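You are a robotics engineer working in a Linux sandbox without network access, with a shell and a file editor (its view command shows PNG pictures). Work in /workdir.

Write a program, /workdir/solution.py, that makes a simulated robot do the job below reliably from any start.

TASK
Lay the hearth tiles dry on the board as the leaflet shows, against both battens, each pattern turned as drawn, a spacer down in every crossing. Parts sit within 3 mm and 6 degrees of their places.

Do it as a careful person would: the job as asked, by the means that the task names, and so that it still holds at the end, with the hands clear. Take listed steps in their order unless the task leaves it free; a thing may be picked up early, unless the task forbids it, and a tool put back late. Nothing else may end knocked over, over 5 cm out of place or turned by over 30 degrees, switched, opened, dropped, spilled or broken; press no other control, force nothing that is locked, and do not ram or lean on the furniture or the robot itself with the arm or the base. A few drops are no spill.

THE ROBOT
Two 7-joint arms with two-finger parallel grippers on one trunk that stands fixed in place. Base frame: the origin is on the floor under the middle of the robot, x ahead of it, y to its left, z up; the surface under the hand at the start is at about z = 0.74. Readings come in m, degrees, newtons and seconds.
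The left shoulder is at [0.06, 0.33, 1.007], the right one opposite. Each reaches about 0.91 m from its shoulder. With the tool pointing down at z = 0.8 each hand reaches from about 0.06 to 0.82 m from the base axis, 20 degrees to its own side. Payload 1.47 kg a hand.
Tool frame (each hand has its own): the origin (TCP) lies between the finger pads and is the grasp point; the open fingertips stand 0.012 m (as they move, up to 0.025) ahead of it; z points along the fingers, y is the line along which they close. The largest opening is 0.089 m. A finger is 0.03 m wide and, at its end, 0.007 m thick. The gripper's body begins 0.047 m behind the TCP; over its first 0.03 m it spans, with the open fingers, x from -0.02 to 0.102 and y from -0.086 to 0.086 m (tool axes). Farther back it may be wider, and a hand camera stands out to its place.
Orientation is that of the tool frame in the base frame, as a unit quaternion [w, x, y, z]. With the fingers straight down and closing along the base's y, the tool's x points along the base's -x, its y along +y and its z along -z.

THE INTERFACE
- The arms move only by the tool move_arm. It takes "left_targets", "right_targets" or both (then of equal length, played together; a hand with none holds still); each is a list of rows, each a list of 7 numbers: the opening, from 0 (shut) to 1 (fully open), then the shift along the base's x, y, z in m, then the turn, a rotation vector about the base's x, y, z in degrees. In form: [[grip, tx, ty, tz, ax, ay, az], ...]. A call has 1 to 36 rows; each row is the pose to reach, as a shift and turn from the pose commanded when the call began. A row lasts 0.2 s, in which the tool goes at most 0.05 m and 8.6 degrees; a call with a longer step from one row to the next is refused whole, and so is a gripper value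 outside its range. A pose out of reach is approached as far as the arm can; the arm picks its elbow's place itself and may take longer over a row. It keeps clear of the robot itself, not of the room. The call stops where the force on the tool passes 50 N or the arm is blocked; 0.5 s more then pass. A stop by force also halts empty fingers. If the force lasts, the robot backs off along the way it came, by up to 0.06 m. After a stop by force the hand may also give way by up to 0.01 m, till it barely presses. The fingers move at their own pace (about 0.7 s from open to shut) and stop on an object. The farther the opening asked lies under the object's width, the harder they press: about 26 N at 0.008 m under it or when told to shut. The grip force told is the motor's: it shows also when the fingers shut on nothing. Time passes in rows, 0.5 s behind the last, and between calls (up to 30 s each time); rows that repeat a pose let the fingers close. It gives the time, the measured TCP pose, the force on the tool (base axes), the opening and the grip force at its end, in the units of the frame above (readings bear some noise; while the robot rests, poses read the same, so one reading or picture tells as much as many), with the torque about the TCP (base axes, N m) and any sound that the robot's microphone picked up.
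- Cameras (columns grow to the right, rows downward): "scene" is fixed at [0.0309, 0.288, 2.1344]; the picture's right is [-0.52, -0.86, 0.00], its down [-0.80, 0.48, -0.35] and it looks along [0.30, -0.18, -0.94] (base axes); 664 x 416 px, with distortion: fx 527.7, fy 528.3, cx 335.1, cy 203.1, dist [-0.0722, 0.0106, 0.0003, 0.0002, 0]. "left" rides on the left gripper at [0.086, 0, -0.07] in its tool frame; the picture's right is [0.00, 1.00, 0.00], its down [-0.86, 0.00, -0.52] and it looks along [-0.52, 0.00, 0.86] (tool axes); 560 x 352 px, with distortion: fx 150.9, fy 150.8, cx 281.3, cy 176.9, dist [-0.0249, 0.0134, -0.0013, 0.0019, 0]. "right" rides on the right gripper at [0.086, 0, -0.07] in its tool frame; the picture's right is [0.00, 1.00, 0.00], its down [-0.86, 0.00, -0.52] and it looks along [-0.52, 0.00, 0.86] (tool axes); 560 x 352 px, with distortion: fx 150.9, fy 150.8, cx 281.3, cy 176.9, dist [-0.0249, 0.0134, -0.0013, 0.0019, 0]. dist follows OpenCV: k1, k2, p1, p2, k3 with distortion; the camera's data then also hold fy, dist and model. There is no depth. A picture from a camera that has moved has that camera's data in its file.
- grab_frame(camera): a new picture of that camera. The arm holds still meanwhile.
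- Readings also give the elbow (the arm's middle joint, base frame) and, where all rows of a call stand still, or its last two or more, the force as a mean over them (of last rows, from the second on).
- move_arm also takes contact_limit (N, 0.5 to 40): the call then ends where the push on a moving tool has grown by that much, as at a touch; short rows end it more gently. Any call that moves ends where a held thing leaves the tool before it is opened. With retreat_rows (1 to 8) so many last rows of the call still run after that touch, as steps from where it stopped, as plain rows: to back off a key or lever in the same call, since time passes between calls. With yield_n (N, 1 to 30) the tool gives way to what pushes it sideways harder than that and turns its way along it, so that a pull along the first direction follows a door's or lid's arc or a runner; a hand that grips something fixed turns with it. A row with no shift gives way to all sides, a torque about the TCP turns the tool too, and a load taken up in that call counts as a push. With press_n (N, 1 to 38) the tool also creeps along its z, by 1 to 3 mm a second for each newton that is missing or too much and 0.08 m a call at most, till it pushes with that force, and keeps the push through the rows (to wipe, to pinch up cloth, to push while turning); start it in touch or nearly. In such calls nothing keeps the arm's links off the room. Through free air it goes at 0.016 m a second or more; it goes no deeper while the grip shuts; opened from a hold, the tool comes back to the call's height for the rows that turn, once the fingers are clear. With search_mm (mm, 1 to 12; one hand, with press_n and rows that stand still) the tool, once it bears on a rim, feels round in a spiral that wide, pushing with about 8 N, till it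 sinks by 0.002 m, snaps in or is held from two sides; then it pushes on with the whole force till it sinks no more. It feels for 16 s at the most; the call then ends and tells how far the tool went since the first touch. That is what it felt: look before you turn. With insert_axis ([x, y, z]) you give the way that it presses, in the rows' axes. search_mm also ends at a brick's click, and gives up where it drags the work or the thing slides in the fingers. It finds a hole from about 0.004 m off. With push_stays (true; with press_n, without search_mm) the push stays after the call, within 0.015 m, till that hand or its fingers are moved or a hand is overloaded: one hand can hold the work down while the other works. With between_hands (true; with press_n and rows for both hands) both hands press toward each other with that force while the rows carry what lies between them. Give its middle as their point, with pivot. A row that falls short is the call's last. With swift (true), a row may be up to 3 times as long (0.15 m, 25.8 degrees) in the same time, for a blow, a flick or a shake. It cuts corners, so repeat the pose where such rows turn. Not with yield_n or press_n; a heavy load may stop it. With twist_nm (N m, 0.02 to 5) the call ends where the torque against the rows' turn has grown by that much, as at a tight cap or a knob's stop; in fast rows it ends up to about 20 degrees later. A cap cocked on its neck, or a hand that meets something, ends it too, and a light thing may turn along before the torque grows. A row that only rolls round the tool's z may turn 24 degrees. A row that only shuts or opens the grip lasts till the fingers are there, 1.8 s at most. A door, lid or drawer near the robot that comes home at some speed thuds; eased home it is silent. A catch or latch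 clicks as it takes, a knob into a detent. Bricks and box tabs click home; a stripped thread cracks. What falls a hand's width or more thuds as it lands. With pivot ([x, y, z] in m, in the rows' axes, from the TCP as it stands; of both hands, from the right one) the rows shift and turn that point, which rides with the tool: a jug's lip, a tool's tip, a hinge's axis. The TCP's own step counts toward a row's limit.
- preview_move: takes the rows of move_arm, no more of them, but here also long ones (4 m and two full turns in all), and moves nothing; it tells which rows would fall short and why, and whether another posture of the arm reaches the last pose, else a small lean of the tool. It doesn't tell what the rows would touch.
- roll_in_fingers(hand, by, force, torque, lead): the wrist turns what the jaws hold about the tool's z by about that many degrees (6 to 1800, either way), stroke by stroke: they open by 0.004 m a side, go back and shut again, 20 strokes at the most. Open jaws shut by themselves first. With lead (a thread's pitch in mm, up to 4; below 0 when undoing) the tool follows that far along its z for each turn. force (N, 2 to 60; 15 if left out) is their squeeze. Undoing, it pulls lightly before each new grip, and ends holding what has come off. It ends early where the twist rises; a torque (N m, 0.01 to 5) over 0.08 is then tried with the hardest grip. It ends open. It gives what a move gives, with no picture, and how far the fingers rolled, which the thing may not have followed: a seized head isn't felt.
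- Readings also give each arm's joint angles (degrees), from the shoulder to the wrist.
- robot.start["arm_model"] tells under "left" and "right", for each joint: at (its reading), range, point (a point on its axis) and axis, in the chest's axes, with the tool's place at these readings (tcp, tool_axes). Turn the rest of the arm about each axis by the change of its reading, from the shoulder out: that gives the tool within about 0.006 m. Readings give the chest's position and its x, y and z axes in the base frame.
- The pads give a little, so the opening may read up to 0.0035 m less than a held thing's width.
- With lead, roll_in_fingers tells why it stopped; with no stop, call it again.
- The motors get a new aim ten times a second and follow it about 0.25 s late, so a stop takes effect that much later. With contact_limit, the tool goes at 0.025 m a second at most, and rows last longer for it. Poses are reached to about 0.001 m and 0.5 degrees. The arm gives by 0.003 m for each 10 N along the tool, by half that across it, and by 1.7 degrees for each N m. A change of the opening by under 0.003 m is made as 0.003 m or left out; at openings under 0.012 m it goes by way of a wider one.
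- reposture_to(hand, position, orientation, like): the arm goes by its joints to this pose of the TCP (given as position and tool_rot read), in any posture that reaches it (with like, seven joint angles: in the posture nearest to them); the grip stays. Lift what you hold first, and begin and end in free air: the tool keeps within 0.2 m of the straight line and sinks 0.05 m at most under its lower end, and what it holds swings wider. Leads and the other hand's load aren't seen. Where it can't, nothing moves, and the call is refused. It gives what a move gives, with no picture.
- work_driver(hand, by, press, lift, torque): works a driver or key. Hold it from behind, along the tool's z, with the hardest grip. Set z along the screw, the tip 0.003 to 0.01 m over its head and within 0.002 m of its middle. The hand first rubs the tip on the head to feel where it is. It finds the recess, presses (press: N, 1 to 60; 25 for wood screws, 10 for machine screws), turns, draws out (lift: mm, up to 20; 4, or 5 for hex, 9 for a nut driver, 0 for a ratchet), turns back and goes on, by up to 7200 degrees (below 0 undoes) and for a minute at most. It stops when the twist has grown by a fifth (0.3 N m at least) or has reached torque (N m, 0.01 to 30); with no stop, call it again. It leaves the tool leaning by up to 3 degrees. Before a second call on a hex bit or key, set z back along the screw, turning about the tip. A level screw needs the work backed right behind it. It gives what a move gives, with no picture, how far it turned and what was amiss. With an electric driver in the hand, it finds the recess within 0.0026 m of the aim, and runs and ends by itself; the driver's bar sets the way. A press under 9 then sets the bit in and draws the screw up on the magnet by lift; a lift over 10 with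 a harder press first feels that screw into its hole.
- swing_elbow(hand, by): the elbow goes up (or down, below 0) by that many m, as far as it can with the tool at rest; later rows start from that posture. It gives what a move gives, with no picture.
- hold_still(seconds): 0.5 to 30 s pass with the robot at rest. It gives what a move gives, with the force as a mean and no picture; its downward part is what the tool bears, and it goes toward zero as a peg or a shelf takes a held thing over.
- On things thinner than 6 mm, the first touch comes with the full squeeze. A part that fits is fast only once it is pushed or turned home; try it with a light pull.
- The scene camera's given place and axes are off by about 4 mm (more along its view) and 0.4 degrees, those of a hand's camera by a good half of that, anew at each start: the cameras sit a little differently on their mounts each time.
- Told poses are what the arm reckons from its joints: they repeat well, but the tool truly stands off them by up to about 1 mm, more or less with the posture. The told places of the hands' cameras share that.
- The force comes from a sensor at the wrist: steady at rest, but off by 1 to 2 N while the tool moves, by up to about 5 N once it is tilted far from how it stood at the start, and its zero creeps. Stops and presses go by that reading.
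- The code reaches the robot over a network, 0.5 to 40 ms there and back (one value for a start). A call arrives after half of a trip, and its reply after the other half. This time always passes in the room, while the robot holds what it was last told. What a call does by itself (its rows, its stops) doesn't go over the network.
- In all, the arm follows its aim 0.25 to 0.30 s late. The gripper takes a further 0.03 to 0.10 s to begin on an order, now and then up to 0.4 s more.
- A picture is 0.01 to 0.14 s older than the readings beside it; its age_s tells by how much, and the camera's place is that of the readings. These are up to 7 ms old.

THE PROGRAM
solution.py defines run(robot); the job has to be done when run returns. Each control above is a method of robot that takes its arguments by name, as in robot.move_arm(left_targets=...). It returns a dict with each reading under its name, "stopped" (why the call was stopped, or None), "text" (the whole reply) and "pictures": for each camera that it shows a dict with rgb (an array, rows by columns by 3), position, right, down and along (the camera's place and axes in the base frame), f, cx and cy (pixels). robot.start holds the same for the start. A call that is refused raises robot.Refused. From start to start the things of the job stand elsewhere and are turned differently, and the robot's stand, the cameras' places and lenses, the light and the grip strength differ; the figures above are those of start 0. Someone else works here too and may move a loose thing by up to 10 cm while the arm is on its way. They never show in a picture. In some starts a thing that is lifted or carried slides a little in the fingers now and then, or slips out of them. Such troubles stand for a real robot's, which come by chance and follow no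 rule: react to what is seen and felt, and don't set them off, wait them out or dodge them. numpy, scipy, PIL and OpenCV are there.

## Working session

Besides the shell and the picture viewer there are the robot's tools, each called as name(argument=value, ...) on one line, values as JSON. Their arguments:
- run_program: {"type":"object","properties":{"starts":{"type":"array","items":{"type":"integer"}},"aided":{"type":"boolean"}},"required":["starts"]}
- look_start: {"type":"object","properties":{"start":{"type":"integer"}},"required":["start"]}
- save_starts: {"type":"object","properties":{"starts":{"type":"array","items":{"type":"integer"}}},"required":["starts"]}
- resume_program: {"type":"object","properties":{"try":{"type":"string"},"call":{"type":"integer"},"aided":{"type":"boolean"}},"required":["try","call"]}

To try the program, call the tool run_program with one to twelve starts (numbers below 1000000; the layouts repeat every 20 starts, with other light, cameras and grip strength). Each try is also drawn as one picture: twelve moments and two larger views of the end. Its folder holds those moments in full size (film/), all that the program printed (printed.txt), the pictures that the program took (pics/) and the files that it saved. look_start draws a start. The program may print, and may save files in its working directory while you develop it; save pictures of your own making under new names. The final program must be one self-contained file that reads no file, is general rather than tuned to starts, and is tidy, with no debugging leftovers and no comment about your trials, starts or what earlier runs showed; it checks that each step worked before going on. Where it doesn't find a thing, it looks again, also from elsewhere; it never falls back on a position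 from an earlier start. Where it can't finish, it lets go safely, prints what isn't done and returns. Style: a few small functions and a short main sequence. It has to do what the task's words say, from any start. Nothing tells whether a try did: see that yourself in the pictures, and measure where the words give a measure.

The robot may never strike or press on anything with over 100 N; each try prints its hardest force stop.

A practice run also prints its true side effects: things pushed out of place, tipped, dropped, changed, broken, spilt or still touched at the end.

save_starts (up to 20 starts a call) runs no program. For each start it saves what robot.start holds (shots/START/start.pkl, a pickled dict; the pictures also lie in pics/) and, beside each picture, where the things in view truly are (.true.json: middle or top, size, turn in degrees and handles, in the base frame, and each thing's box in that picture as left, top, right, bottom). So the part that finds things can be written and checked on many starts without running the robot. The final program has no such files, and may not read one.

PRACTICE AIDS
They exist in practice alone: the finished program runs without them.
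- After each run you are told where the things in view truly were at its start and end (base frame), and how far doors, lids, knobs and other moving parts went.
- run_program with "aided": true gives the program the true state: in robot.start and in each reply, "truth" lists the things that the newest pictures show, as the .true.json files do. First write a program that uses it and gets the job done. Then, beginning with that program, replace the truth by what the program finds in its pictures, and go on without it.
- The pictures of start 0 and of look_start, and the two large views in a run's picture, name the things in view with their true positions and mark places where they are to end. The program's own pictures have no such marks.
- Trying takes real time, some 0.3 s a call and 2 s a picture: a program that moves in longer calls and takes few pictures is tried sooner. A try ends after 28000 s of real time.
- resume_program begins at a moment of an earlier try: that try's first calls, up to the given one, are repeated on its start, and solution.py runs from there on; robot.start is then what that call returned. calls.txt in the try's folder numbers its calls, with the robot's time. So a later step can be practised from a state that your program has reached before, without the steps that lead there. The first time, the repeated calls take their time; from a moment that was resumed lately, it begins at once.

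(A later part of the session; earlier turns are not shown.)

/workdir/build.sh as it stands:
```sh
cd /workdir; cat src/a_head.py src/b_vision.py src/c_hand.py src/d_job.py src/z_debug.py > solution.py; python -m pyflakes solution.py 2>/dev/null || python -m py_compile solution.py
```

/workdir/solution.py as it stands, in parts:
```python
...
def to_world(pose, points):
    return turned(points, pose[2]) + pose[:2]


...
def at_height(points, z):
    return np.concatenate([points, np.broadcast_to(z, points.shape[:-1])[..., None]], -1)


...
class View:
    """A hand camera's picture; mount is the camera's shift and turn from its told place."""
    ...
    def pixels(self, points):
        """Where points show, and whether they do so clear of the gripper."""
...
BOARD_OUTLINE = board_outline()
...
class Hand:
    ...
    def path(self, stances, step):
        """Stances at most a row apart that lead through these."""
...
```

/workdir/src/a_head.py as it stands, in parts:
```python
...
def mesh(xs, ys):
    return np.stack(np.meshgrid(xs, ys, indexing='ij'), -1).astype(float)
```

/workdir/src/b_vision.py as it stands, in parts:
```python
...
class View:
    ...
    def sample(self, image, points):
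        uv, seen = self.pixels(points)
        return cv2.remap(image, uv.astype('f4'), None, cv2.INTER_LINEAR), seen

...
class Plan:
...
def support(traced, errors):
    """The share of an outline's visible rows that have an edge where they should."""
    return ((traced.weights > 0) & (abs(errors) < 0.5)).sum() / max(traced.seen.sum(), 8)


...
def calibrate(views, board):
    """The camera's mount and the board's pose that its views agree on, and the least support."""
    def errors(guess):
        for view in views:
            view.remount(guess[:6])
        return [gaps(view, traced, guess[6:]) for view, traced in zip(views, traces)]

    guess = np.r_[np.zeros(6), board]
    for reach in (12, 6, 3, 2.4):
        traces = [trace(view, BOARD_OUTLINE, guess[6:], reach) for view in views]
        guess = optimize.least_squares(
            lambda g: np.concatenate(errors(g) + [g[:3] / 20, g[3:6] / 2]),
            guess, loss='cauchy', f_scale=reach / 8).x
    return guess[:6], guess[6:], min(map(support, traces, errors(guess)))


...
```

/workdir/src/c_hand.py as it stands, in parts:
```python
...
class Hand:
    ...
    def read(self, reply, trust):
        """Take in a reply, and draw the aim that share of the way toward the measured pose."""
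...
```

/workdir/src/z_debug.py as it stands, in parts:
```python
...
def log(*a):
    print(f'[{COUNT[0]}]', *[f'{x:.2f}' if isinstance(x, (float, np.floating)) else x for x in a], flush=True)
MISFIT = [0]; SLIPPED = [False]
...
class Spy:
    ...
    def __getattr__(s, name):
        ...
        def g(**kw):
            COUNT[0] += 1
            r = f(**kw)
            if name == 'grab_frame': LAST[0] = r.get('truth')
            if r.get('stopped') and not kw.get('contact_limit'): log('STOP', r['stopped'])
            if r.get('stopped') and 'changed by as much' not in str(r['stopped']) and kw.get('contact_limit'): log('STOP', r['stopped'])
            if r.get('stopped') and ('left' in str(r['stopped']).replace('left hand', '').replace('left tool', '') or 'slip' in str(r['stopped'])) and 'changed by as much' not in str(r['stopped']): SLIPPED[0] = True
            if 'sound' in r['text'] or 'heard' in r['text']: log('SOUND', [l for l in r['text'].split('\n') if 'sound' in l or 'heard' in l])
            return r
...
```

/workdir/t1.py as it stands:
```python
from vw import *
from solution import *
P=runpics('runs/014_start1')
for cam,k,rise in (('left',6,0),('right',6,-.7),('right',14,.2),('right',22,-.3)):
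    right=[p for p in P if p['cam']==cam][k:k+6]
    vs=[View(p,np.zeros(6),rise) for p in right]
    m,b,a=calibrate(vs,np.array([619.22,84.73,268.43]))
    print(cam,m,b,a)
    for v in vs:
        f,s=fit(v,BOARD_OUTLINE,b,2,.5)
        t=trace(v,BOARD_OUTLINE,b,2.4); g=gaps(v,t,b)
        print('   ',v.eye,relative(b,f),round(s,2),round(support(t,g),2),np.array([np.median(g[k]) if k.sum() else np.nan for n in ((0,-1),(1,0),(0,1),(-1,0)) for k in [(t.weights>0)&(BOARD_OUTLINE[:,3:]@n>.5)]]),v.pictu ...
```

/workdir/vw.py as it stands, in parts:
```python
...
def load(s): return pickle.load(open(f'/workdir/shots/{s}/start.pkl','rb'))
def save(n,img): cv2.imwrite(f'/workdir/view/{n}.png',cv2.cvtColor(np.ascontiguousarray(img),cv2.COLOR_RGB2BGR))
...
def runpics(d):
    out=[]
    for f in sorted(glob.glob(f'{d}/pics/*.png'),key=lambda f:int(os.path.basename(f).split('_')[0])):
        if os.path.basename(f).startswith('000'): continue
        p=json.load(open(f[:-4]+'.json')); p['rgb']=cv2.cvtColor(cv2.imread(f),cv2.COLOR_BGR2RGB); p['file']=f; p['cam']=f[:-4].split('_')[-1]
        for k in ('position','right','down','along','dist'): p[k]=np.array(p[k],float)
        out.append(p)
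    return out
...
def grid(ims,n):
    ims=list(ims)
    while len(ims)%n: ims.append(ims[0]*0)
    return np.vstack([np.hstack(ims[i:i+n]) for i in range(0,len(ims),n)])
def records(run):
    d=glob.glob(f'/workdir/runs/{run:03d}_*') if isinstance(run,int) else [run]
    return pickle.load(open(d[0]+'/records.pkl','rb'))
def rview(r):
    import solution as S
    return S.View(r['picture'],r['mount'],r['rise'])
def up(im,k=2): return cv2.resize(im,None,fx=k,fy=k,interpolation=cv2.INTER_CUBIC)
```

```bash
cd /workdir && sed -i "s/(('left',6,0),('right',6,-.7),('right',14,.2),('right',22,-.3))/(('left',4,0),('right',4,-.7),('right',12,.2))/" t1.py && python t1.py; python - <<'EOF'
import sys; sys.path.insert(0,'/workdir')
from vw import *
from solution import *
P=runpics('/workdir/runs/014_start1')
right=[p for p in P if p['cam']=='right'][4:6]
b=np.array([619.22,84.73,268.43]); ims=[]
for p in right:
    v=View(p,np.array([1.81,-1.04,3.18,-0.11,0.02,-0.11]),-0.7)
    im=up(p['rgb'][:240],2).copy()
    uv,seen=v.pixels(at_height(to_world(b,BOARD_OUTLINE[:,:2]),BOARD_OUTLINE[:,2]))
    for u in uv[seen]*2+.5: im[int(u[1]+.5),int(u[0]+.5)]=(0,255,255)
    ims.append(im)
save('a',grid(ims,1))
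EOF
```

```text
left [ 2.01  0.44 -0.36 -0.12  0.09 -0.17] [619.52  85.05 268.43] 0.9113924050632911
    [437.59 -20.08 900.43] [-0.01  0.16 -0.  ] 0.97 0.97 [-0.07  0.09   nan  0.1 ] 0.021
    [504.09  68.32 991.23] [ 0.43 -0.05 -0.13] 0.99 0.91 [  nan  0.25 -0.03 -0.07] 0.02
    [550.67  47.6  901.15] [ 0.07 -0.25  0.03] 0.92 0.92 [ 0.38   nan -0.13 -0.01] 0.045
    [466.07 -64.4  991.44] [-0.06 -0.1  -0.06] 1.0 0.96 [ 0.08 -0.2  -0.18   nan] 0.044
    [538.52 -88.07 901.04] [-0.09  0.03 -0.  ] 0.98 0.98 [-0.02 -0.13  0.02 -0.03] 0.035
    [592.81 -17.03 970.64] [ 0.02  0.16 -0.  ] 1.0 1.0 [  nan  0.    0.16 -0.02] 0.024
right [ 1.81 -1.04  3.18 -0.11  0.02 -0.1 ] [619.22  84.73 268.43] 0.425
    [ 497.42 -104.55  896.95] [-0.48  0.04 -0.13] 0.95 0.42 [  nan -0.99 -0.21  0.17] 0.044
    [435.16 -11.09 987.44] [0.15 0.03 0.02] 1.0 0.99 [-0.11  0.06   nan -0.12] 0.026
    [468.82  26.14 896.85] [ 0.   -0.05 -0.  ] 1.0 1.0 [-0.03   nan -0.12   nan] 0.02
    [547.11 -89.66 987.24] [-1.38 -0.02 -0.05] 1.0 0.53 [ 0.39 -0.85  0.06   nan] 0.019
    [589.03 -31.51 896.65] [ 0.22  0.51 -0.11] 0.96 0.93 [  nan  0.02  0.04 -0.16] 0.046
    [538.34  43.59 966.94] [ 0.18  0.47 -0.14] 1.0 0.91 [0.05 0.25  nan 0.37] 0.034
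right [ 2.25 -0.6   2.4  -0.05  0.09 -0.01] [619.18  84.74 268.48] 0.4358974358974359
    [ 497.26 -102.34  897.24] [-0.66 -0.09 -0.08] 0.95 0.44 [  nan -1.33 -0.44  0.08] 0.018
    [435.27 -11.07 987.03] [0.15 0.04 0.02] 0.99 0.97 [-0.06  0.14   nan -0.09] 0.039
    [470.52  26.63 896.62] [ 0.   -0.02  0.04] 1.0 1.0 [-0.02   nan  0.09   nan] 0.033
    [548.34 -90.47 987.34] [-1.21 -0.04 -0.03] 1.0 0.56 [ 0.25 -0.76  0.02   nan] 0.022
    [589.62 -31.94 896.14] [ 0.17  0.51 -0.12] 0.91 0.91 [  nan -0.12 -0.01 -0.16] 0.026
    [538.94  44.07 967.53] [ 0.1   0.1  -0.11] 0.94 0.88 [0.19 0.11  nan 0.3 ] 0.013
```

View /workdir/view/a.png

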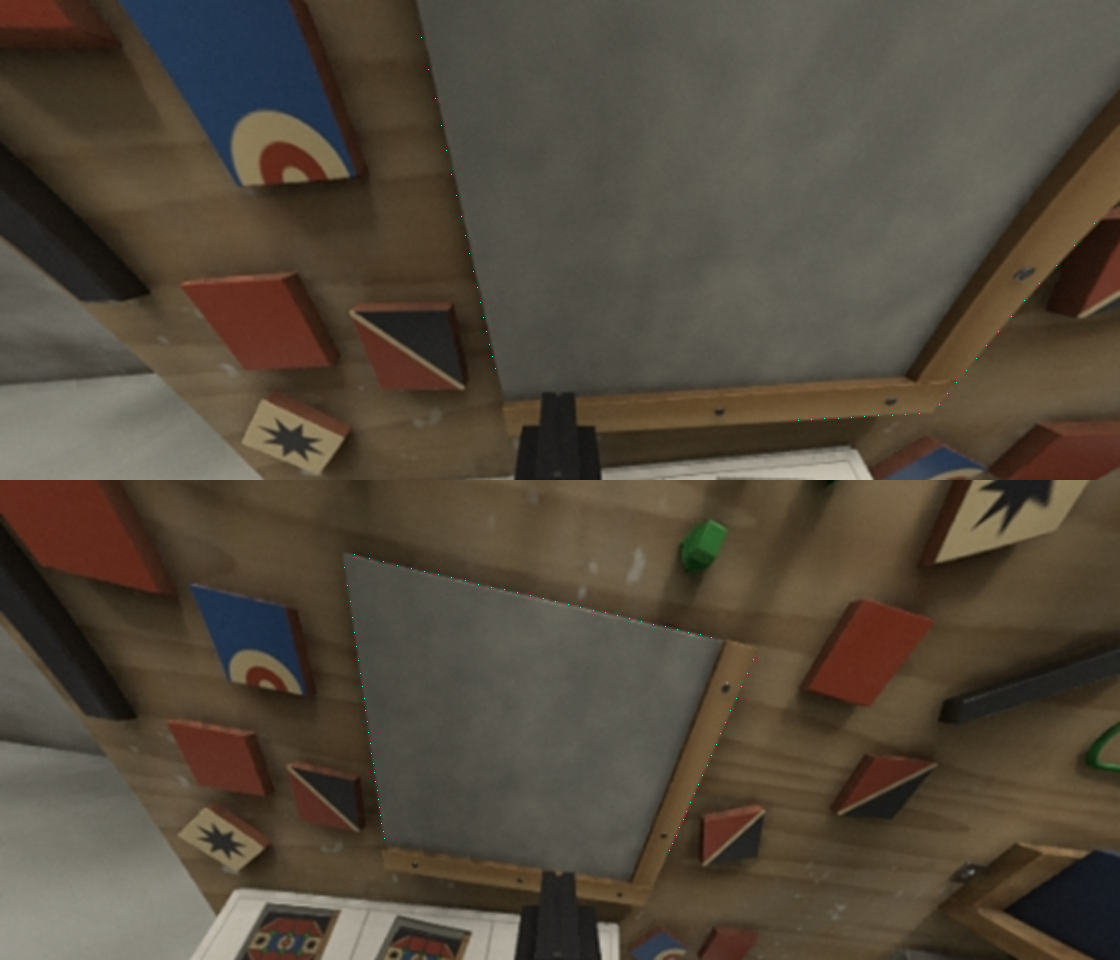

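```bash
cd /workdir && python - <<'EOF'
s=open('src/b_vision.py').read()
s=s.replace("and the least support.","and their support.").replace("min(map(support, traces, errors(guess)))","np.mean(list(map(support, traces, errors(guess))))")
open('src/b_vision.py','w').write(s)
z=open('src/z_debug.py').read()
z=z.replace("for x in a], flush=True)","for x in a], file=open('log.txt', 'a'))")
z=z.replace("if 'sound' in r['text']","if r.get('stopped') and 'left the tool' in str(r['stopped']): SLIPPED[0] = True\n            if 'sound' in r['text']")
import re
z='\n'.join(l for l in z.split('\n') if "replace('left hand'" not in l)
open('src/z_debug.py','w').write(z)
EOF
sh build.sh
```

```text
(no output)
```

run_program(starts=[0,2,3,4], aided=true)

```text
start 0: the program ran to its end; ended at 1225 s after 668 calls; force stops 0; side effects: none; picture: runs/015_start0/film.png
truly, at the start (base frame, m): tile layout board middle [0.478, 0.046, 0.75], turned -90.0 degrees; black and red corner tile middle [0.523, 0.35, 0.745], turned -25.0 degrees; plain red tile middle [0.355, 0.251, 0.745], turned 1.0 degrees; plain red tile middle [0.357, -0.262, 0.745], turned 128.0 degrees; black and red corner tile middle [0.358, -0.132, 0.745], turned -82.0 degrees; beige star tile middle [0.586, -0.25, 0.745], turned -114.0 degrees; blue half rosette tile middle [0.566, 0.249, 0.745], turned -100.0 degrees; blue half rosette tile middle [0.458, -0.148, 0.745], turned -5.0 degrees; beige star tile middle [0.376, 0.376, 0.745], turned -93.0 degrees; black and red corner tile middle [0.446, 0.252, 0.745], turned -88.0 degrees; plain red tile middle [0.67, 0.333, 0.745], turned -31.0 degrees; plain red tile middle [0.482, -0.274, 0.745], turned -117.0 degrees; black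 and red corner tile middle [0.56, -0.167, 0.745], turned -2.0 degrees; green tile spacer middle [0.257, 0.23, 0.753], turned -125.0 degrees; green tile spacer middle [0.245, 0.181, 0.753], turned 20.0 degrees; green tile spacer middle [0.294, 0.109, 0.753], turned 68.0 degrees
truly, at the end (base frame, m): tile layout board middle [0.478, 0.046, 0.75], turned -90.0 degrees; black and red corner tile middle [0.433, 0.128, 0.758], turned 0.0 degrees; plain red tile middle [0.544, 0.073, 0.758], turned 0.0 degrees; plain red tile middle [0.433, 0.072, 0.758], turned -180.0 degrees; black and red corner tile middle [0.544, -0.037, 0.758], turned -179.0 degrees; beige star tile middle [0.489, -0.038, 0.758], turned -90.0 degrees; blue half rosette tile middle [0.488, 0.018, 0.758], turned 90.0 degrees; blue half rosette tile middle [0.488, 0.072, 0.758], turned -89.0 degrees; beige star tile middle [0.488, 0.128, 0.758], turned -90.0 degrees; black and red corner tile middle [0.543, 0.128, 0.758], turned -90.0 degrees; plain red tile middle [0.433, 0.017, 0.758], turned -90.0 degrees; plain red tile middle [0.544, 0.017, 0.758], turned -90.0 degrees; black and red corner tile middle [0.434, -0.037, 0.758], turned 90.0 degrees; green tile spacer middle [0.257, 0.23, 0.753], turned -125.0 degrees; green tile spacer middle [0.245, 0.181, 0.753], turned 20.0 degrees; green tile spacer middle [0.515, 0.101, 0.768], turned 91.0 degrees

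start 2: the program ran to its end; ended at 212 s after 121 calls; force stops 0; side effects: none; picture: runs/015_start2/film.png
truly, at the start (base frame, m): tile layout board middle [0.533, -0.02, 0.75], turned -87.0 degrees; black and red corner tile middle [0.554, 0.26, 0.745], turned -106.0 degrees; plain red tile middle [0.373, 0.176, 0.745], turned -153.0 degrees; plain red tile middle [0.43, -0.3, 0.745], turned -79.0 degrees; black and red corner tile middle [0.334, -0.194, 0.745], turned 34.0 degrees; beige star tile middle [0.707, -0.192, 0.745], turned 16.0 degrees; blue half rosette tile middle [0.639, 0.197, 0.745], turned -62.0 degrees; blue half rosette tile middle [0.476, -0.212, 0.745], turned 1.0 degrees; beige star tile middle [0.319, 0.256, 0.745], turned -90.0 degrees; black and red corner tile middle [0.469, 0.192, 0.745], turned -74.0 degrees; plain red tile middle [0.654, 0.313, 0.745], turned 176.0 degrees; plain red tile middle [0.532, -0.293, 0.745], turned -58.0 degrees; black and red corner tile middle [0.618, -0.243, 0.745], turned -7.0 degrees; green tile spacer middle [0.303, 0.191, 0.753], turned 59.0 degrees; green tile spacer middle [0.367, 0.068, 0.753], turned 54.0 degrees; green tile spacer middle [0.309, 0.093, 0.753], turned 150.0 degrees
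truly, at the end (base frame, m): tile layout board middle [0.533, -0.02, 0.75], turned -87.0 degrees; black and red corner tile middle [0.554, 0.26, 0.745], turned -106.0 degrees; plain red tile middle [0.58, 0.005, 0.758], turned -177.0 degrees; plain red tile middle [0.43, -0.3, 0.745], turned -79.0 degrees; black and red corner tile middle [0.334, -0.194, 0.745], turned 34.0 degrees; beige star tile middle [0.707, -0.192, 0.745], turned 16.0 degrees; blue half rosette tile middle [0.639, 0.197, 0.745], turned -62.0 degrees; blue half rosette tile middle [0.476, -0.212, 0.745], turned 1.0 degrees; beige star tile middle [0.319, 0.256, 0.745], turned -90.0 degrees; black and red corner tile middle [0.593, 0.065, 0.758], turned -87.0 degrees; plain red tile middle [0.654, 0.313, 0.745], turned 176.0 degrees; plain red tile middle [0.532, -0.293, 0.745], turned -58.0 degrees; black and red corner tile middle [0.618, -0.243, 0.745], turned -7.0 degrees; green tile spacer middle [0.303, 0.191, 0.753], turned 59.0 degrees; green tile spacer middle [0.367, 0.068, 0.753], turned 54.0 degrees; green tile spacer middle [0.309, 0.093, 0.753], turned 150.0 degrees

start 3: the program ran to its end; ended at 501 s after 277 calls; force stops 0; side effects: none; picture: runs/015_start3/film.png
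truly, at the start (base frame, m): tile layout board middle [0.439, -0.071, 0.75], turned -87.0 degrees; black and red corner tile middle [0.45, 0.28, 0.745], turned 66.0 degrees; plain red tile middle [0.35, 0.113, 0.745], turned -95.0 degrees; plain red tile middle [0.334, -0.346, 0.745], turned -161.0 degrees; black and red corner tile middle [0.352, -0.256, 0.745], turned 171.0 degrees; beige star tile middle [0.661, -0.25, 0.745], turned -3.0 degrees; blue half rosette tile middle [0.537, 0.176, 0.745], turned -106.0 degrees; blue half rosette tile middle [0.429, -0.277, 0.745], turned 0.0 degrees; beige star tile middle [0.359, 0.236, 0.745], turned -138.0 degrees; black and red corner tile middle [0.447, 0.163, 0.745], turned -85.0 degrees; plain red tile middle [0.552, 0.27, 0.745], turned 118.0 degrees; plain red tile middle [0.513, -0.33, 0.745], turned -170.0 degrees; black and red corner tile middle [0.588, -0.266, 0.745], turned -7.0 degrees; green tile spacer middle [0.26, 0.091, 0.753], turned -144.0 degrees; green tile spacer middle [0.248, 0.044, 0.753], turned 171.0 degrees; green tile spacer middle [0.257, -0.01, 0.753], turned -30.0 degrees
truly, at the end (base frame, m): tile layout board middle [0.439, -0.071, 0.75], turned -87.0 degrees; black and red corner tile middle [0.45, 0.28, 0.745], turned 66.0 degrees; plain red tile middle [0.504, -0.04, 0.758], turned -87.0 degrees; plain red tile middle [0.334, -0.346, 0.745], turned -161.0 degrees; black and red corner tile middle [0.51, -0.15, 0.758], turned -176.0 degrees; beige star tile middle [0.661, -0.25, 0.745], turned -3.0 degrees; blue half rosette tile middle [0.537, 0.176, 0.745], turned -106.0 degrees; blue half rosette tile middle [0.429, -0.277, 0.745], turned -3.0 degrees; beige star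 tile middle [0.446, 0.011, 0.758], turned -176.0 degrees; black and red corner tile middle [0.5, 0.015, 0.758], turned -87.0 degrees; plain red tile middle [0.552, 0.27, 0.745], turned 118.0 degrees; plain red tile middle [0.507, -0.096, 0.758], turned -176.0 degrees; black and red corner tile middle [0.588, -0.266, 0.745], turned -7.0 degrees; green tile spacer middle [0.26, 0.091, 0.753], turned -144.0 degrees; green tile spacer middle [0.248, 0.044, 0.753], turned 171.0 degrees; green tile spacer middle [0.257, -0.01, 0.753], turned -30.0 degrees

start 4: the program ran to its end; ended at 969 s after 526 calls; force stops 0; side effects: none; picture: runs/015_start4/film.png
truly, at the start (base frame, m): tile layout board middle [0.585, -0.06, 0.75], turned -86.0 degrees; black and red corner tile middle [0.551, 0.265, 0.745], turned -23.0 degrees; plain red tile middle [0.465, 0.173, 0.745], turned -4.0 degrees; plain red tile middle [0.483, -0.334, 0.745], turned -113.0 degrees; black and red corner tile middle [0.467, -0.246, 0.745], turned -2.0 degrees; beige star tile middle [0.794, -0.383, 0.745], turned 20.0 degrees; blue half rosette tile middle [0.65, 0.155, 0.745], turned -115.0 degrees; blue half rosette tile middle [0.573, -0.293, 0.745], turned -5.0 degrees; beige star tile middle [0.453, 0.286, 0.745], turned 179.0 degrees; black and red corner tile middle [0.545, 0.157, 0.745], turned -82.0 degrees; plain red tile middle [0.661, 0.317, 0.745], turned -70.0 degrees; plain red tile middle [0.684, -0.356, 0.745], turned 144.0 degrees; black and red corner tile middle [0.685, -0.259, 0.745], turned -6.0 degrees; green tile spacer middle [0.427, 0.099, 0.753], turned -80.0 degrees; green tile spacer middle [0.355, 0.03, 0.753], turned 42.0 degrees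; green tile spacer middle [0.35, -0.024, 0.753], turned -93.0 degrees
truly, at the end (base frame, m): tile layout board middle [0.585, -0.06, 0.75], turned -86.0 degrees; black and red corner tile middle [0.551, 0.265, 0.745], turned -23.0 degrees; plain red tile middle [0.539, -0.037, 0.758], turned 4.0 degrees; plain red tile middle [0.653, -0.083, 0.758], turned -86.0 degrees; black and red corner tile middle [0.535, 0.018, 0.758], turned 4.0 degrees; beige star tile middle [0.602, -0.143, 0.758], turned 94.0 degrees; blue half rosette tile middle [0.594, -0.033, 0.758], turned -86.0 degrees; blue half rosette tile middle [0.598, -0.087, 0.758], turned 94.0 degrees; beige star tile middle [0.59, 0.022, 0.758], turned -176.0 degrees; black and red corner tile middle [0.645, 0.026, 0.758], turned -86.0 degrees; plain red tile middle [0.665, 0.32, 0.745], turned -70.0 degrees; plain red tile middle [0.649, -0.029, 0.758], turned -176.0 degrees; black and red corner tile middle [0.657, -0.138, 0.758], turned -176.0 degrees; green tile spacer middle [0.619, -0.003, 0.768], turned -86.0 degrees; green tile spacer middle [0.355, 0.03, 0.753], turned 42.0 degrees; green tile spacer middle [0.35, -0.024, 0.753], turned -93.0 degrees
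```

```bash
cd /workdir && grep -E "LAID|insert|crossing|TROUBLE|STOP|board |down|inspect|SOUND" runs/015_start0/log.txt | grep -v find_board | cut -c1-120; for s in 2 3 4; do echo == $s; grep -E "insert|crossing|TROUBLE|STOP |  board |down|inspect|SOUND" runs/015_start$s/log.txt | cut -c1-120; tail -3 runs/015_start$s/log.txt | cut -c1-120; done
```

```text
[68]   inspect corner [445.13 251.87 272.05] 2.07 0.68
[91]   LAID [0.  0.8] 0.00 0.07
[121]   LAID [-1.6  -0.81] 1.50 0.05
[148]   LAID [-0. -0.] 1.50 0.04
[161]   board right [0.06 0.   0.19] 0.79 True
[173]   LAID [1.6 0.8] -1.50 0.09
[181]   LAID [1.6  1.61] -1.50 0.10
[195]   LAID [1.59 1.6 ] -1.50 0.10
[195] TROUBLE the corner part does not go home
[228]   LAID [1.58 2.4 ] -1.50 0.10
[243]   LAID [-2.39 -0.  ] -1.50 0.10
[269]   LAID [ 0. -0.] 0.00 0.23
[285]   board right [ 1.33 -0.35 -0.1 ] 1.00 True
[297]   LAID [0.8 0.8] 1.50 0.07
[313]   board left [-1.33  0.01  0.03] 0.97 True
[326]   LAID [-1.6  0.8] -1.50 0.07
[354]   LAID [2.39 1.6 ] -1.50 0.26
[368]   LAID [ 0.8 -0. ] -1.50 0.27
[377]   crossing [  -0.51   -0.04 -359.4 ] 0.78
[380]   insert (0, 0) [0.13 0.12 0.7 ]
[391]   crossing [-0.25  0.06  0.03] 0.62
[394]   insert (0, 0) [-0.07 -0.01  9.7 ]
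[397]   insert (0, 0) [ 0.03 -0.11  0.6 ]
[409]   crossing [-0.25 -0.17 -0.13] 0.81
[412]   insert (0, 0) [-0.21  0.35  0.7 ]
[427]   down True [ 0.07 -0.01  2.  ] 52.10
[444]   LAID [ 0.01 -1.6 ] 0.00 0.06
[473]   LAID [ 0.01 -0.8 ] 1.50 0.05
[502]   LAID [-14.4   -0.86] 0.00 0.05
[531]   LAID [ 1.61 -1.6 ] 0.00 0.08
[539]   LAID [ 3.2  -3.17] 0.00 0.08
[541]   board right [-0.07  1.27  0.04] 0.92 True
[547]   LAID [ 3.21 -3.16] 0.00 0.08
[547] TROUBLE the corner part does not go home
[567]   board left [-1.3  -0.9   0.15] 1.00 True
[581]   LAID [ 2.41 -2.4 ] 1.50 0.08
[589]   board left [0.12 1.45 0.01] 1.00 True
[589]   LAID [ 2.4  -2.39] 0.00 0.08
[591]   board left [-0.03 -1.32 -0.02] 0.94 True
[597]   LAID [ 2.4  -3.18] 0.00 0.08
[597] TROUBLE the corner part does not go home
[629]   LAID [ 2.41 -2.4 ] 1.50 0.08
[637]   LAID [ 1.6  -3.19] 0.00 0.08
[645]   LAID [ 1.6  -2.39] 1.50 0.08
[645] TROUBLE the corner part does not go home
== 2
[73]   board is not seen in the held view
[90]   board left [ 0.    0.59 -0.17] 0.97 False
[98]   board left [ 0.    0.54 -0.21] 0.97 False
[104]   board left [-0.    0.49 -0.24] 0.95 False
[118] STOP stopped in row 11 (left hand): the held thing left the tool; the commanded pose is now the measured one
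[118] TROUBLE the left hand did not get through
[117]   pick left 2.82 [372.65 175.56 766.8  116.71   0.  ] 51.90
[118] STOP stopped in row 11 (left hand): the held thing left the tool; the commanded pose is now the measured one
[118] TROUBLE the left hand did not get through
== 3
[72] TROUBLE the corner part is not in the grip
[100]   board is not seen in the held view
[102]   board left [-0.    1.61 -0.24] 0.82 False
[110]   board left [-0.    0.01 -0.11] 0.92 False
[125]   board left [-0.    0.04 -0.16] 0.89 False
[133]   board left [-0.   -0.37 -0.14] 0.97 False
[139]   board left [-0.   -0.08 -0.14] 0.87 False
[147]   board left [-0.   -0.23 -0.04] 0.89 False
[167]   board left [ 0.09 -0.29 -0.02] 1.00 False
[173]   board left [-0.49  0.1   0.07] 1.00 False
[181]   board left [-0.68  0.41 -0.07] 1.00 False
[187]   board left [-0.4   0.51 -0.04] 0.98 False
[207]   board right [-0.9  -1.94 -0.03] 0.92 True
[227]   board right [ 0.3  -0.   -0.01] 0.77 True
[253]   board left [ 0.65  1.36 -0.18] 1.00 True
[274] STOP stopped in row 5 (right hand): the held thing left the tool; the commanded pose is now the measured one
[274] TROUBLE the right hand did not get through
[273]   pick right 2.80 [ 429.69 -275.87  766.8   269.83    0.  ] 51.90
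[274] STOP stopped in row 5 (right hand): the held thing left the tool; the commanded pose is now the measured one
[274] TROUBLE the right hand did not get through
== 4
[191]   board left [ 1.3   0.74 -0.09] 0.98 True
[239]   board right [-0.4  -1.22  0.01] 1.00 True
[286]   board left [1.83 1.57 0.03] 0.93 True
[286]   crossing [-0.46 -0.8   0.06] 0.88
[289]   insert (0, 0) [-0.46 -0.11  0.9 ]
[302]   board right [-1.56 -0.    0.02] 0.97 True
[302]   crossing [-0.24 -2.48  0.33] 1.00
[305]   insert (0, 0) [0.39 0.21 9.5 ]
[308]   insert (0, 0) [ 0.19 -0.09  9.6 ]
[311]   insert (1, 0) [-0.4   0.53  9.5 ]
[314]   insert (-1, 0) [ 0.09 -0.81  9.4 ]
[317]   insert (0, 1) [-0.33  0.41  9.5 ]
[320]   insert (0, -1) [ 0.01 -0.39  9.4 ]
[323]   insert (1, 1) [0.28 0.23 9.5 ]
[326]   insert (-1, -1) [-0.69  0.39  9.3 ]
[329]   insert (1, -1) [ 0.32 -0.37  9.3 ]
[332]   insert (-1, 1) [ 0.27 -0.21  9.5 ]
[332] TROUBLE the spacer does not go into its crossing
[363]   crossing [0.16 0.46 0.26] 1.00
[366]   insert (0, 0) [-0.06 -0.19  0.7 ]
[377]   crossing [  -0.51   -0.05 -359.69] 0.88
[380]   insert (0, 0) [0.03 0.01 0.9 ]
[423]   board left [ 1.52  1.46 -0.11] 0.87 True
[442] TROUBLE the left hand did not get through
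[471] TROUBLE the left hand did not get through
[500] TROUBLE the left hand did not get through
[500] TROUBLE the left hand did not get through
[521]   find_board [0.25]
[521] survey [668.7   55.57 274.15] {'corner': 1, 'red': 1, 'star': 0, 'blue': 0, 'strip': 2, 'spacer': 3}
```

```bash
cd /workdir && cat >> vw.py <<'EOF'
def rec(run,s): return records(f'/workdir/runs/{run:03d}_start{s}')
def boardview(r,z=763.,step=0.4,lo=(-35,-220),hi=(250,35)):
    import solution as S
    v=rview(r); g=S.mesh(np.arange(lo[0],hi[0],step),np.arange(hi[1],lo[1],-step))
    im,seen=v.sample(v.rgb,S.at_height(S.to_world(r['board'],g),z))
    return (im*seen[...,None]).transpose(1,0,2).clip(0,255).astype('u1').copy()
EOF
cat > t1.py <<'EOF'
from vw import *
R=rec(15,0)
H=[r for r in R if r['label']=='held' and r['kind']=='spacer']
a=boardview(R[-1]); b=up(H[0]['picture']['rgb'][130:290,200:360],4)
save('a',np.hstack([a,b[:a.shape[0]]]))
EOF
python t1.py
```

```text
(no output)
```

View /workdir/view/a.png

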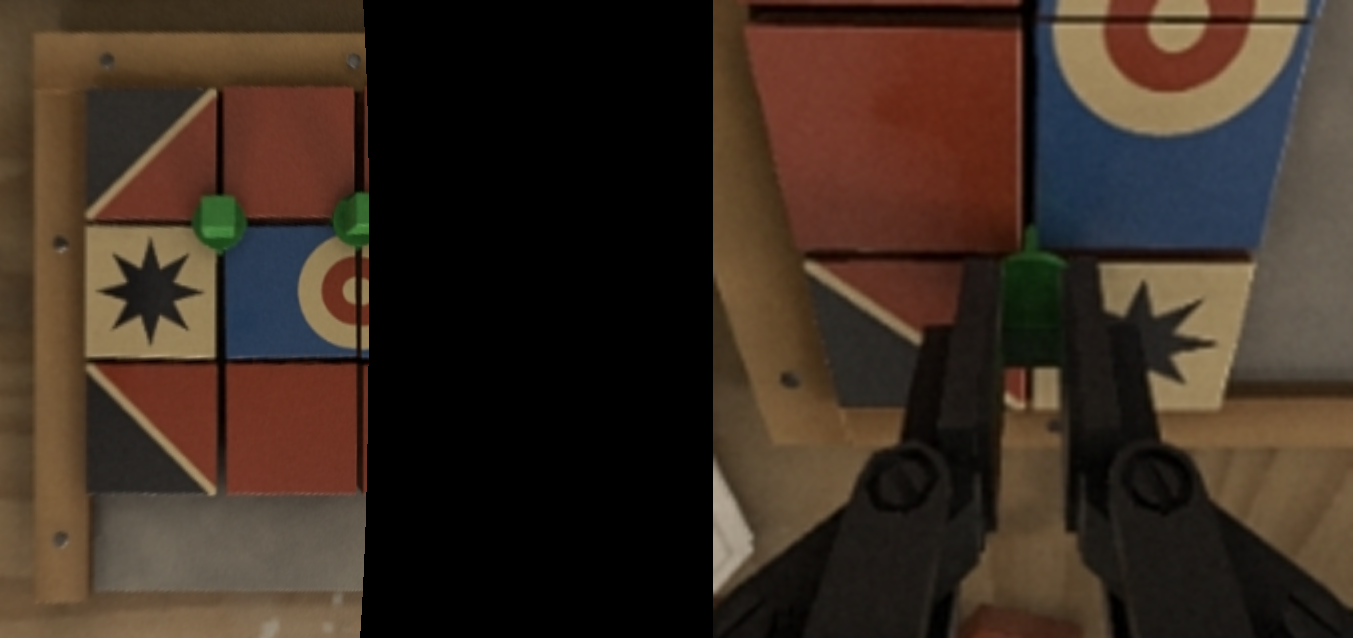

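```bash
cd /workdir && sed -n '/^\[4[23]/,$p' runs/015_start4/log.txt | cut -c1-140 | head -20; cat > t1.py <<'EOF'
from vw import *
from solution import *
R=rec(15,4)
T=[r for r in R if r['label']=='trouble']
for r in T: print(r['call'],r['stance'],r['position'],r['opening'])
R3=rec(15,3); R2=rec(15,2)
S=[r for r in R3+R2 if r['label']=='slipped']
save('a',grid([r['picture']['rgb'] for r in T[1:3]+S],2))
EOF
python t1.py; sed -n 438,444p runs/015_start4/calls.txt
```

```text
[423]   board left [ 1.52  1.46 -0.11] 0.87 True
[427]   push left 0 0 0 from [ 6.46 15.09] 0.00 0.02 
[434]   push left 1 0 0 from [ 0.   15.09] -1.50 0.04 
[436]   LAID [ 0.92 -1.54] 0.00 0.06
[436] red [ 136.6 -136.6    0. ]
[441]   pick left 6.34 [662.18 316.14 766.8  109.85   0.  ] 52.00
[442] TROUBLE the left hand did not get through
[463]   find_board [0.27]
[463] survey [668.75  55.53 274.17] {'corner': 1, 'red': 1, 'star': 0, 'blue': 0, 'strip': 2, 'spacer': 3}
[470]   pick left 6.28 [663.75 317.91 766.8  110.04   0.  ] 52.00
[471] TROUBLE the left hand did not get through
[492]   find_board [0.25]
[492] survey [668.66  55.43 274.17] {'corner': 1, 'red': 1, 'star': 0, 'blue': 0, 'strip': 2, 'spacer': 3}
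[499]   pick left 6.30 [664.59 318.87 766.8  110.08   0.  ] 52.00
[500] TROUBLE the left hand did not get through
[521]   find_board [0.25]
[521] survey [668.7   55.57 274.15] {'corner': 1, 'red': 1, 'star': 0, 'blue': 0, 'strip': 2, 'spacer': 3}
333 [ 622.5   -56.6   804.9  -175.07    0.12] [622.5 -56.6 804.9] 12.0
443 [532.9  -84.9  814.4   94.62  -0.08] [532.9 -84.9 814.4] 52.0
472 [532.   -85.7  815.5   94.46  -0.25] [532.  -85.7 815.5] 52.0
501 [532.4  -84.3  815.    94.78  -0.32] [532.4 -84.3 815. ] 52.0
438 797.2 s grab_frame
439 802.1 s move_arm
440 805.1 s move_arm
441 806.5 s move_arm
442 809.8 s move_arm
443 809.9 s grab_frame
444 813.7 s move_arm
```

View /workdir/view/a.png

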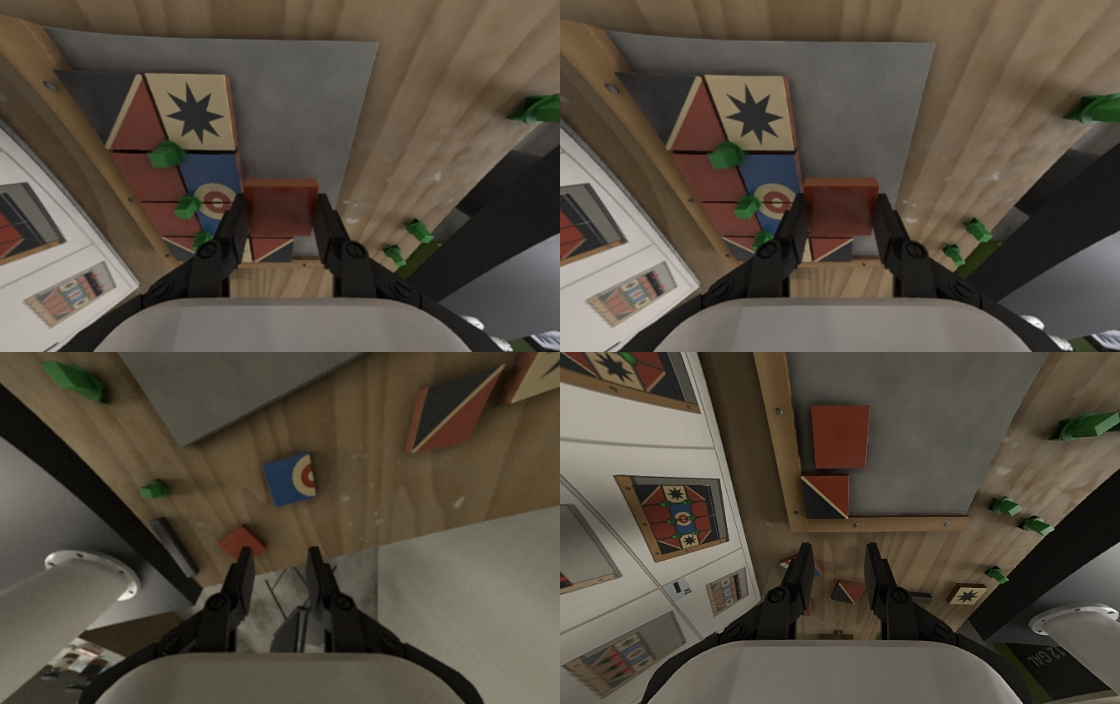

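```bash
cd /workdir && cat > solution.py <<'EOF'
def run(robot):
    print(robot.start['text'][:900])
    print(robot.start['left_joint angles'], robot.start['left_elbow'])
    r = robot.preview_move(left_targets=[[0.47, 0, 0, -0.016, 0, 0, 0]])
    print(r['text'][:500])
    r = robot.move_arm(left_targets=[[0.47, 0, 0, -0.016, 0, 0, 0]]*2)
    print(r['text'][:300], r['left_position'], r['left_joint angles'])
EOF
```

```text
(no output)
```

resume_program(try="runs/015_start4", call=442)

```text
start 4: the program ran to its end; ended at 811 s after 2 calls; force stops 0; side effects: hearth tile9 is still touched; picture: runs/016_start4/film.png
truly, at the start (base frame, m): tile layout board middle [0.585, -0.06, 0.75], turned -86.0 degrees; black and red corner tile middle [0.551, 0.265, 0.745], turned -23.0 degrees; plain red tile middle [0.465, 0.173, 0.745], turned -4.0 degrees; plain red tile middle [0.483, -0.334, 0.745], turned -113.0 degrees; black and red corner tile middle [0.467, -0.246, 0.745], turned -2.0 degrees; beige star tile middle [0.794, -0.383, 0.745], turned 20.0 degrees; blue half rosette tile middle [0.65, 0.155, 0.745], turned -115.0 degrees; blue half rosette tile middle [0.573, -0.293, 0.745], turned -5.0 degrees; beige star tile middle [0.453, 0.286, 0.745], turned 179.0 degrees; black and red corner tile middle [0.545, 0.157, 0.745], turned -82.0 degrees; plain red tile middle [0.661, 0.317, 0.745], turned -70.0 degrees; plain red tile middle [0.684, -0.356, 0.745], turned 144.0 degrees; black and red corner tile middle [0.685, -0.259, 0.745], turned -6.0 degrees; green tile spacer middle [0.427, 0.099, 0.753], turned -80.0 degrees; green tile spacer middle [0.355, 0.03, 0.753], turned 42.0 degrees; green tile spacer middle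 [0.35, -0.024, 0.753], turned -93.0 degrees
truly, at the end (base frame, m): tile layout board middle [0.585, -0.06, 0.75], turned -86.0 degrees; black and red corner tile middle [0.551, 0.265, 0.745], turned -23.0 degrees; plain red tile middle [0.539, -0.037, 0.758], turned 4.0 degrees; plain red tile middle [0.653, -0.083, 0.758], turned -86.0 degrees; black and red corner tile middle [0.535, 0.018, 0.758], turned 4.0 degrees; beige star tile middle [0.602, -0.143, 0.758], turned 94.0 degrees; blue half rosette tile middle [0.594, -0.033, 0.758], turned -86.0 degrees; blue half rosette tile middle [0.598, -0.087, 0.758], turned 94.0 degrees; beige star tile middle [0.59, 0.022, 0.758], turned -176.0 degrees; black and red corner tile middle [0.645, 0.026, 0.758], turned -86.0 degrees; plain red tile middle [0.533, -0.083, 0.778], turned -85.0 degrees; plain red tile middle [0.649, -0.029, 0.758], turned -176.0 degrees; black and red corner tile middle [0.657, -0.138, 0.758], turned -176.0 degrees; green tile spacer middle [0.619, -0.003, 0.768], turned -86.0 degrees; green tile spacer middle [0.355, 0.03, 0.753], turned 42.0 degrees; green tile spacer middle [0.35, -0.024, 0.753], turned -93.0 degrees
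time: 809.8
left_position: [0.5331, -0.085, 0.8143]
left_tool_rot: [0.0, 0.736, -0.677, 0.001]
left_contact_force: [0.2, 0.5, 0.2]
left_moment: [-0.06, 0.05, 0.01]
left_opening: 0.052
left_gripper_force: 25.4
left_joint angles: [175.3, -82.3, -90.5, 80.3, -82.4, 90.6, -9.7]
left_elbow: [0.3541, 0.3021, 1.046]
left hand out of reach, approached as far as the arm can: row 14 (row 14: joint 1 at its end (1 is at the shoulder); short by 0.019 m and 1.0 degrees)
right_position: [0.3295, -0.42, 0.9903]
right_tool_rot: [0.0, 0.501, 0.866, -0.001]
right_contact_force: [0.1, 0.3, 0.0]
right_moment: [-0.05, 0.04, 0.04]
right_opening: 0.0
right_gripper_force: 20.6
right_joint angles: [-53.9, -44.3, 27.8, 145.6, 19.6, 76.0, -158.1]
right_elbow: [-0.0209, -0.1771, 1.249]
left joints allow a turn about the tool's z of: [160.0, -180.0]
chest position: [-0.0, -0.0001, 1.0069]
chest axes: [[1.0, -0.0002,
[175.3, -82.3, -90.5, 80.3, -82.4, 90.6, -9.7] [0.3541, 0.3021, 1.046]
every row is in reach
time: 810.8
left_position: [0.5332, -0.0841, 0.7996]
left_tool_rot: [-0.001, 0.736, -0.677, 0.002]
left_contact_force: [0.4, 0.6, 0.1]
left_moment: [-0.1, 0.08, 0.01]
left_opening: 0.052
left_gripper_force: 25.6
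left_joint angles: [175.0, -83.4, -91.5, 80.9, -83.4, 89.4, -9.4]
left_elbow: [0.3548, 0 [0.5332, -0.0841, 0.7996] [175.0, -83.4, -91.5, 80.9, -83.4, 89.4, -9.4]
```

```bash
cd /workdir && python - <<'EOF'
from vw import *
s=load(0)
for h in ('left','right'): print([j['range'] for j in s['arm_model'][h]['joints']] if 'joints' in s['arm_model'][h] else s['arm_model'][h])
EOF
cat > solution.py <<'EOF'
def run(robot):
    for h in ('left', 'left', 'right', 'right'):
        r = robot.swing_elbow(hand=h, by=0.3)
        print(r['time'], r[h+'_position'], r[h+'_joint angles'], r[h+'_elbow'], r['stopped'], [l for l in r['text'].split('\n') if 'elbow' in l and '_elbow' not in l])
EOF
```

```text
{'at': [77.23, -26.15, -43.88, 114.71, -17.85, 85.08, -141.95], 'range': [[-175.0, 175.0], [-116.0, 118.0], [-175.0, 175.0], [-3.0, 181.0], [-175.0, 175.0], [-95.0, 178.0], [-175.0, 175.0]], 'point': [[0.06, 0.33, 0.0], [0.06, 0.33, 0.0], [0.0315, 0.4559, 0.263], [0.0745, 0.4309, 0.2797], [0.3629, 0.2354, 0.3235], [0.3629, 0.2354, 0.3235], [0.4227, 0.1886, 0.2265]], 'axis': [[0.0, 0.0, -1.0], [0.9753, 0.221, 0.0], [0.0974, -0.4299, -0.8976], [0.5655, 0.7661, -0.3055], [-0.7847, 0.6138, 0.0865], [0.6161, 0.7877, -0.0001], [0.0007, -0.0004, 1.0]], 'slides': [False, False, False, False, False, False, False], 'tcp': [0.4226, 0.1887, 0.0767], 'tool_axes': [[-1.0, -0.0003, 0.0007], [-0.0003, 1.0, 0.0004], [-0.0007, 0.0004, -1.0]]}
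{'at': [62.15, -23.39, -23.17, 118.9, -9.11, 82.88, -138.14], 'range': [[-175.0, 175.0], [-116.0, 118.0], [-175.0, 175.0], [-3.0, 181.0], [-175.0, 175.0], [-95.0, 178.0], [-175.0, 175.0]], 'point': [[0.06, -0.33, 0.0], [0.06, -0.33, 0.0], [0.0057, -0.4328, 0.2689], [0.0446, -0.4033, 0.2881], [0.313, -0.1794, 0.3215], [0.313, -0.1794, 0.3215], [0.3697, -0.1287, 0.2245]], 'axis': [[0.0, 0.0, 1.0], [-0.8842, 0.4671, 0.0], [-0.1854, -0.351, 0.9179], [-0.6442, 0.7488, 0.1562], [0.7393, 0.6619, -0.1241], [-0.6671, 0.7449, -0.0009], [0.0006, -0.0007, -1.0]], 'slides': [False, False, False, False, False, False, False], 'tcp': [0.3698, -0.1288, 0.0747], 'tool_axes': [[-1.0, 0.0002, -0.0006], [0.0002, 1.0, -0.0007], [0.0006, -0.0007, -1.0]]}
```

resume_program(try="runs/015_start4", call=442)

```text
start 4: the program ran to its end; ended at 814 s after 4 calls; force stops 0; side effects: hearth tile9 is still touched; picture: runs/017_start4/film.png
truly, at the start (base frame, m): tile layout board middle [0.585, -0.06, 0.75], turned -86.0 degrees; black and red corner tile middle [0.551, 0.265, 0.745], turned -23.0 degrees; plain red tile middle [0.465, 0.173, 0.745], turned -4.0 degrees; plain red tile middle [0.483, -0.334, 0.745], turned -113.0 degrees; black and red corner tile middle [0.467, -0.246, 0.745], turned -2.0 degrees; beige star tile middle [0.794, -0.383, 0.745], turned 20.0 degrees; blue half rosette tile middle [0.65, 0.155, 0.745], turned -115.0 degrees; blue half rosette tile middle [0.573, -0.293, 0.745], turned -5.0 degrees; beige star tile middle [0.453, 0.286, 0.745], turned 179.0 degrees; black and red corner tile middle [0.545, 0.157, 0.745], turned -82.0 degrees; plain red tile middle [0.661, 0.317, 0.745], turned -70.0 degrees; plain red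 tile middle [0.684, -0.356, 0.745], turned 144.0 degrees; black and red corner tile middle [0.685, -0.259, 0.745], turned -6.0 degrees; green tile spacer middle [0.427, 0.099, 0.753], turned -80.0 degrees; green tile spacer middle [0.355, 0.03, 0.753], turned 42.0 degrees; green tile spacer middle [0.35, -0.024, 0.753], turned -93.0 degrees
truly, at the end (base frame, m): tile layout board middle [0.585, -0.06, 0.75], turned -86.0 degrees; black and red corner tile middle [0.551, 0.265, 0.745], turned -23.0 degrees; plain red tile middle [0.539, -0.037, 0.758], turned 4.0 degrees; plain red tile middle [0.653, -0.083, 0.758], turned -86.0 degrees; black and red corner tile middle [0.535, 0.018, 0.758], turned 4.0 degrees; beige star tile middle [0.602, -0.143, 0.758], turned 94.0 degrees; blue half rosette tile middle [0.594, -0.033, 0.758], turned -86.0 degrees; blue half rosette tile middle [0.598, -0.087, 0.758], turned 94.0 degrees; plain red tile middle [0.533, -0.083, 0.793], turned -85.0 degrees; black and red corner tile middle [0.657, -0.138, 0.758], turned -176.0 degrees; green tile spacer middle [0.355, 0.03, 0.753], turned 42.0 degrees; green tile spacer middle [0.35, -0.024, 0.753], turned -93.0 degrees; green tile spacer middle [0.334, -0.167, 0.753], turned 132.0 degrees; green tile spacer middle [0.628, -0.112, 0.768], turned -86.0 degrees; black border strip middle [0.368, 0.214, 0.747], turned 51.0 degrees; black border strip middle [0.371, -0.312, 0.747], turned 55.0 degrees
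810.7 [0.5335, -0.0841, 0.8148] [175.2, -81.4, -91.5, 80.3, -81.4, 89.9, -9.8] [0.3528, 0.302, 1.0491] None []
811.6 [0.5335, -0.0841, 0.8148] [175.2, -81.4, -91.4, 80.3, -81.4, 89.9, -9.8] [0.3528, 0.302, 1.0491] None []
812.7 [0.3297, -0.4197, 0.99] [-38.0, -40.1, 15.7, 146.2, 10.5, 73.2, -148.8] [-0.0491, -0.227, 1.2639] None []
813.8 [0.3297, -0.4198, 0.9901] [-20.5, -38.4, 1.7, 146.4, 1.1, 72.1, -139.5] [-0.071, -0.2789, 1.2692] None []
```

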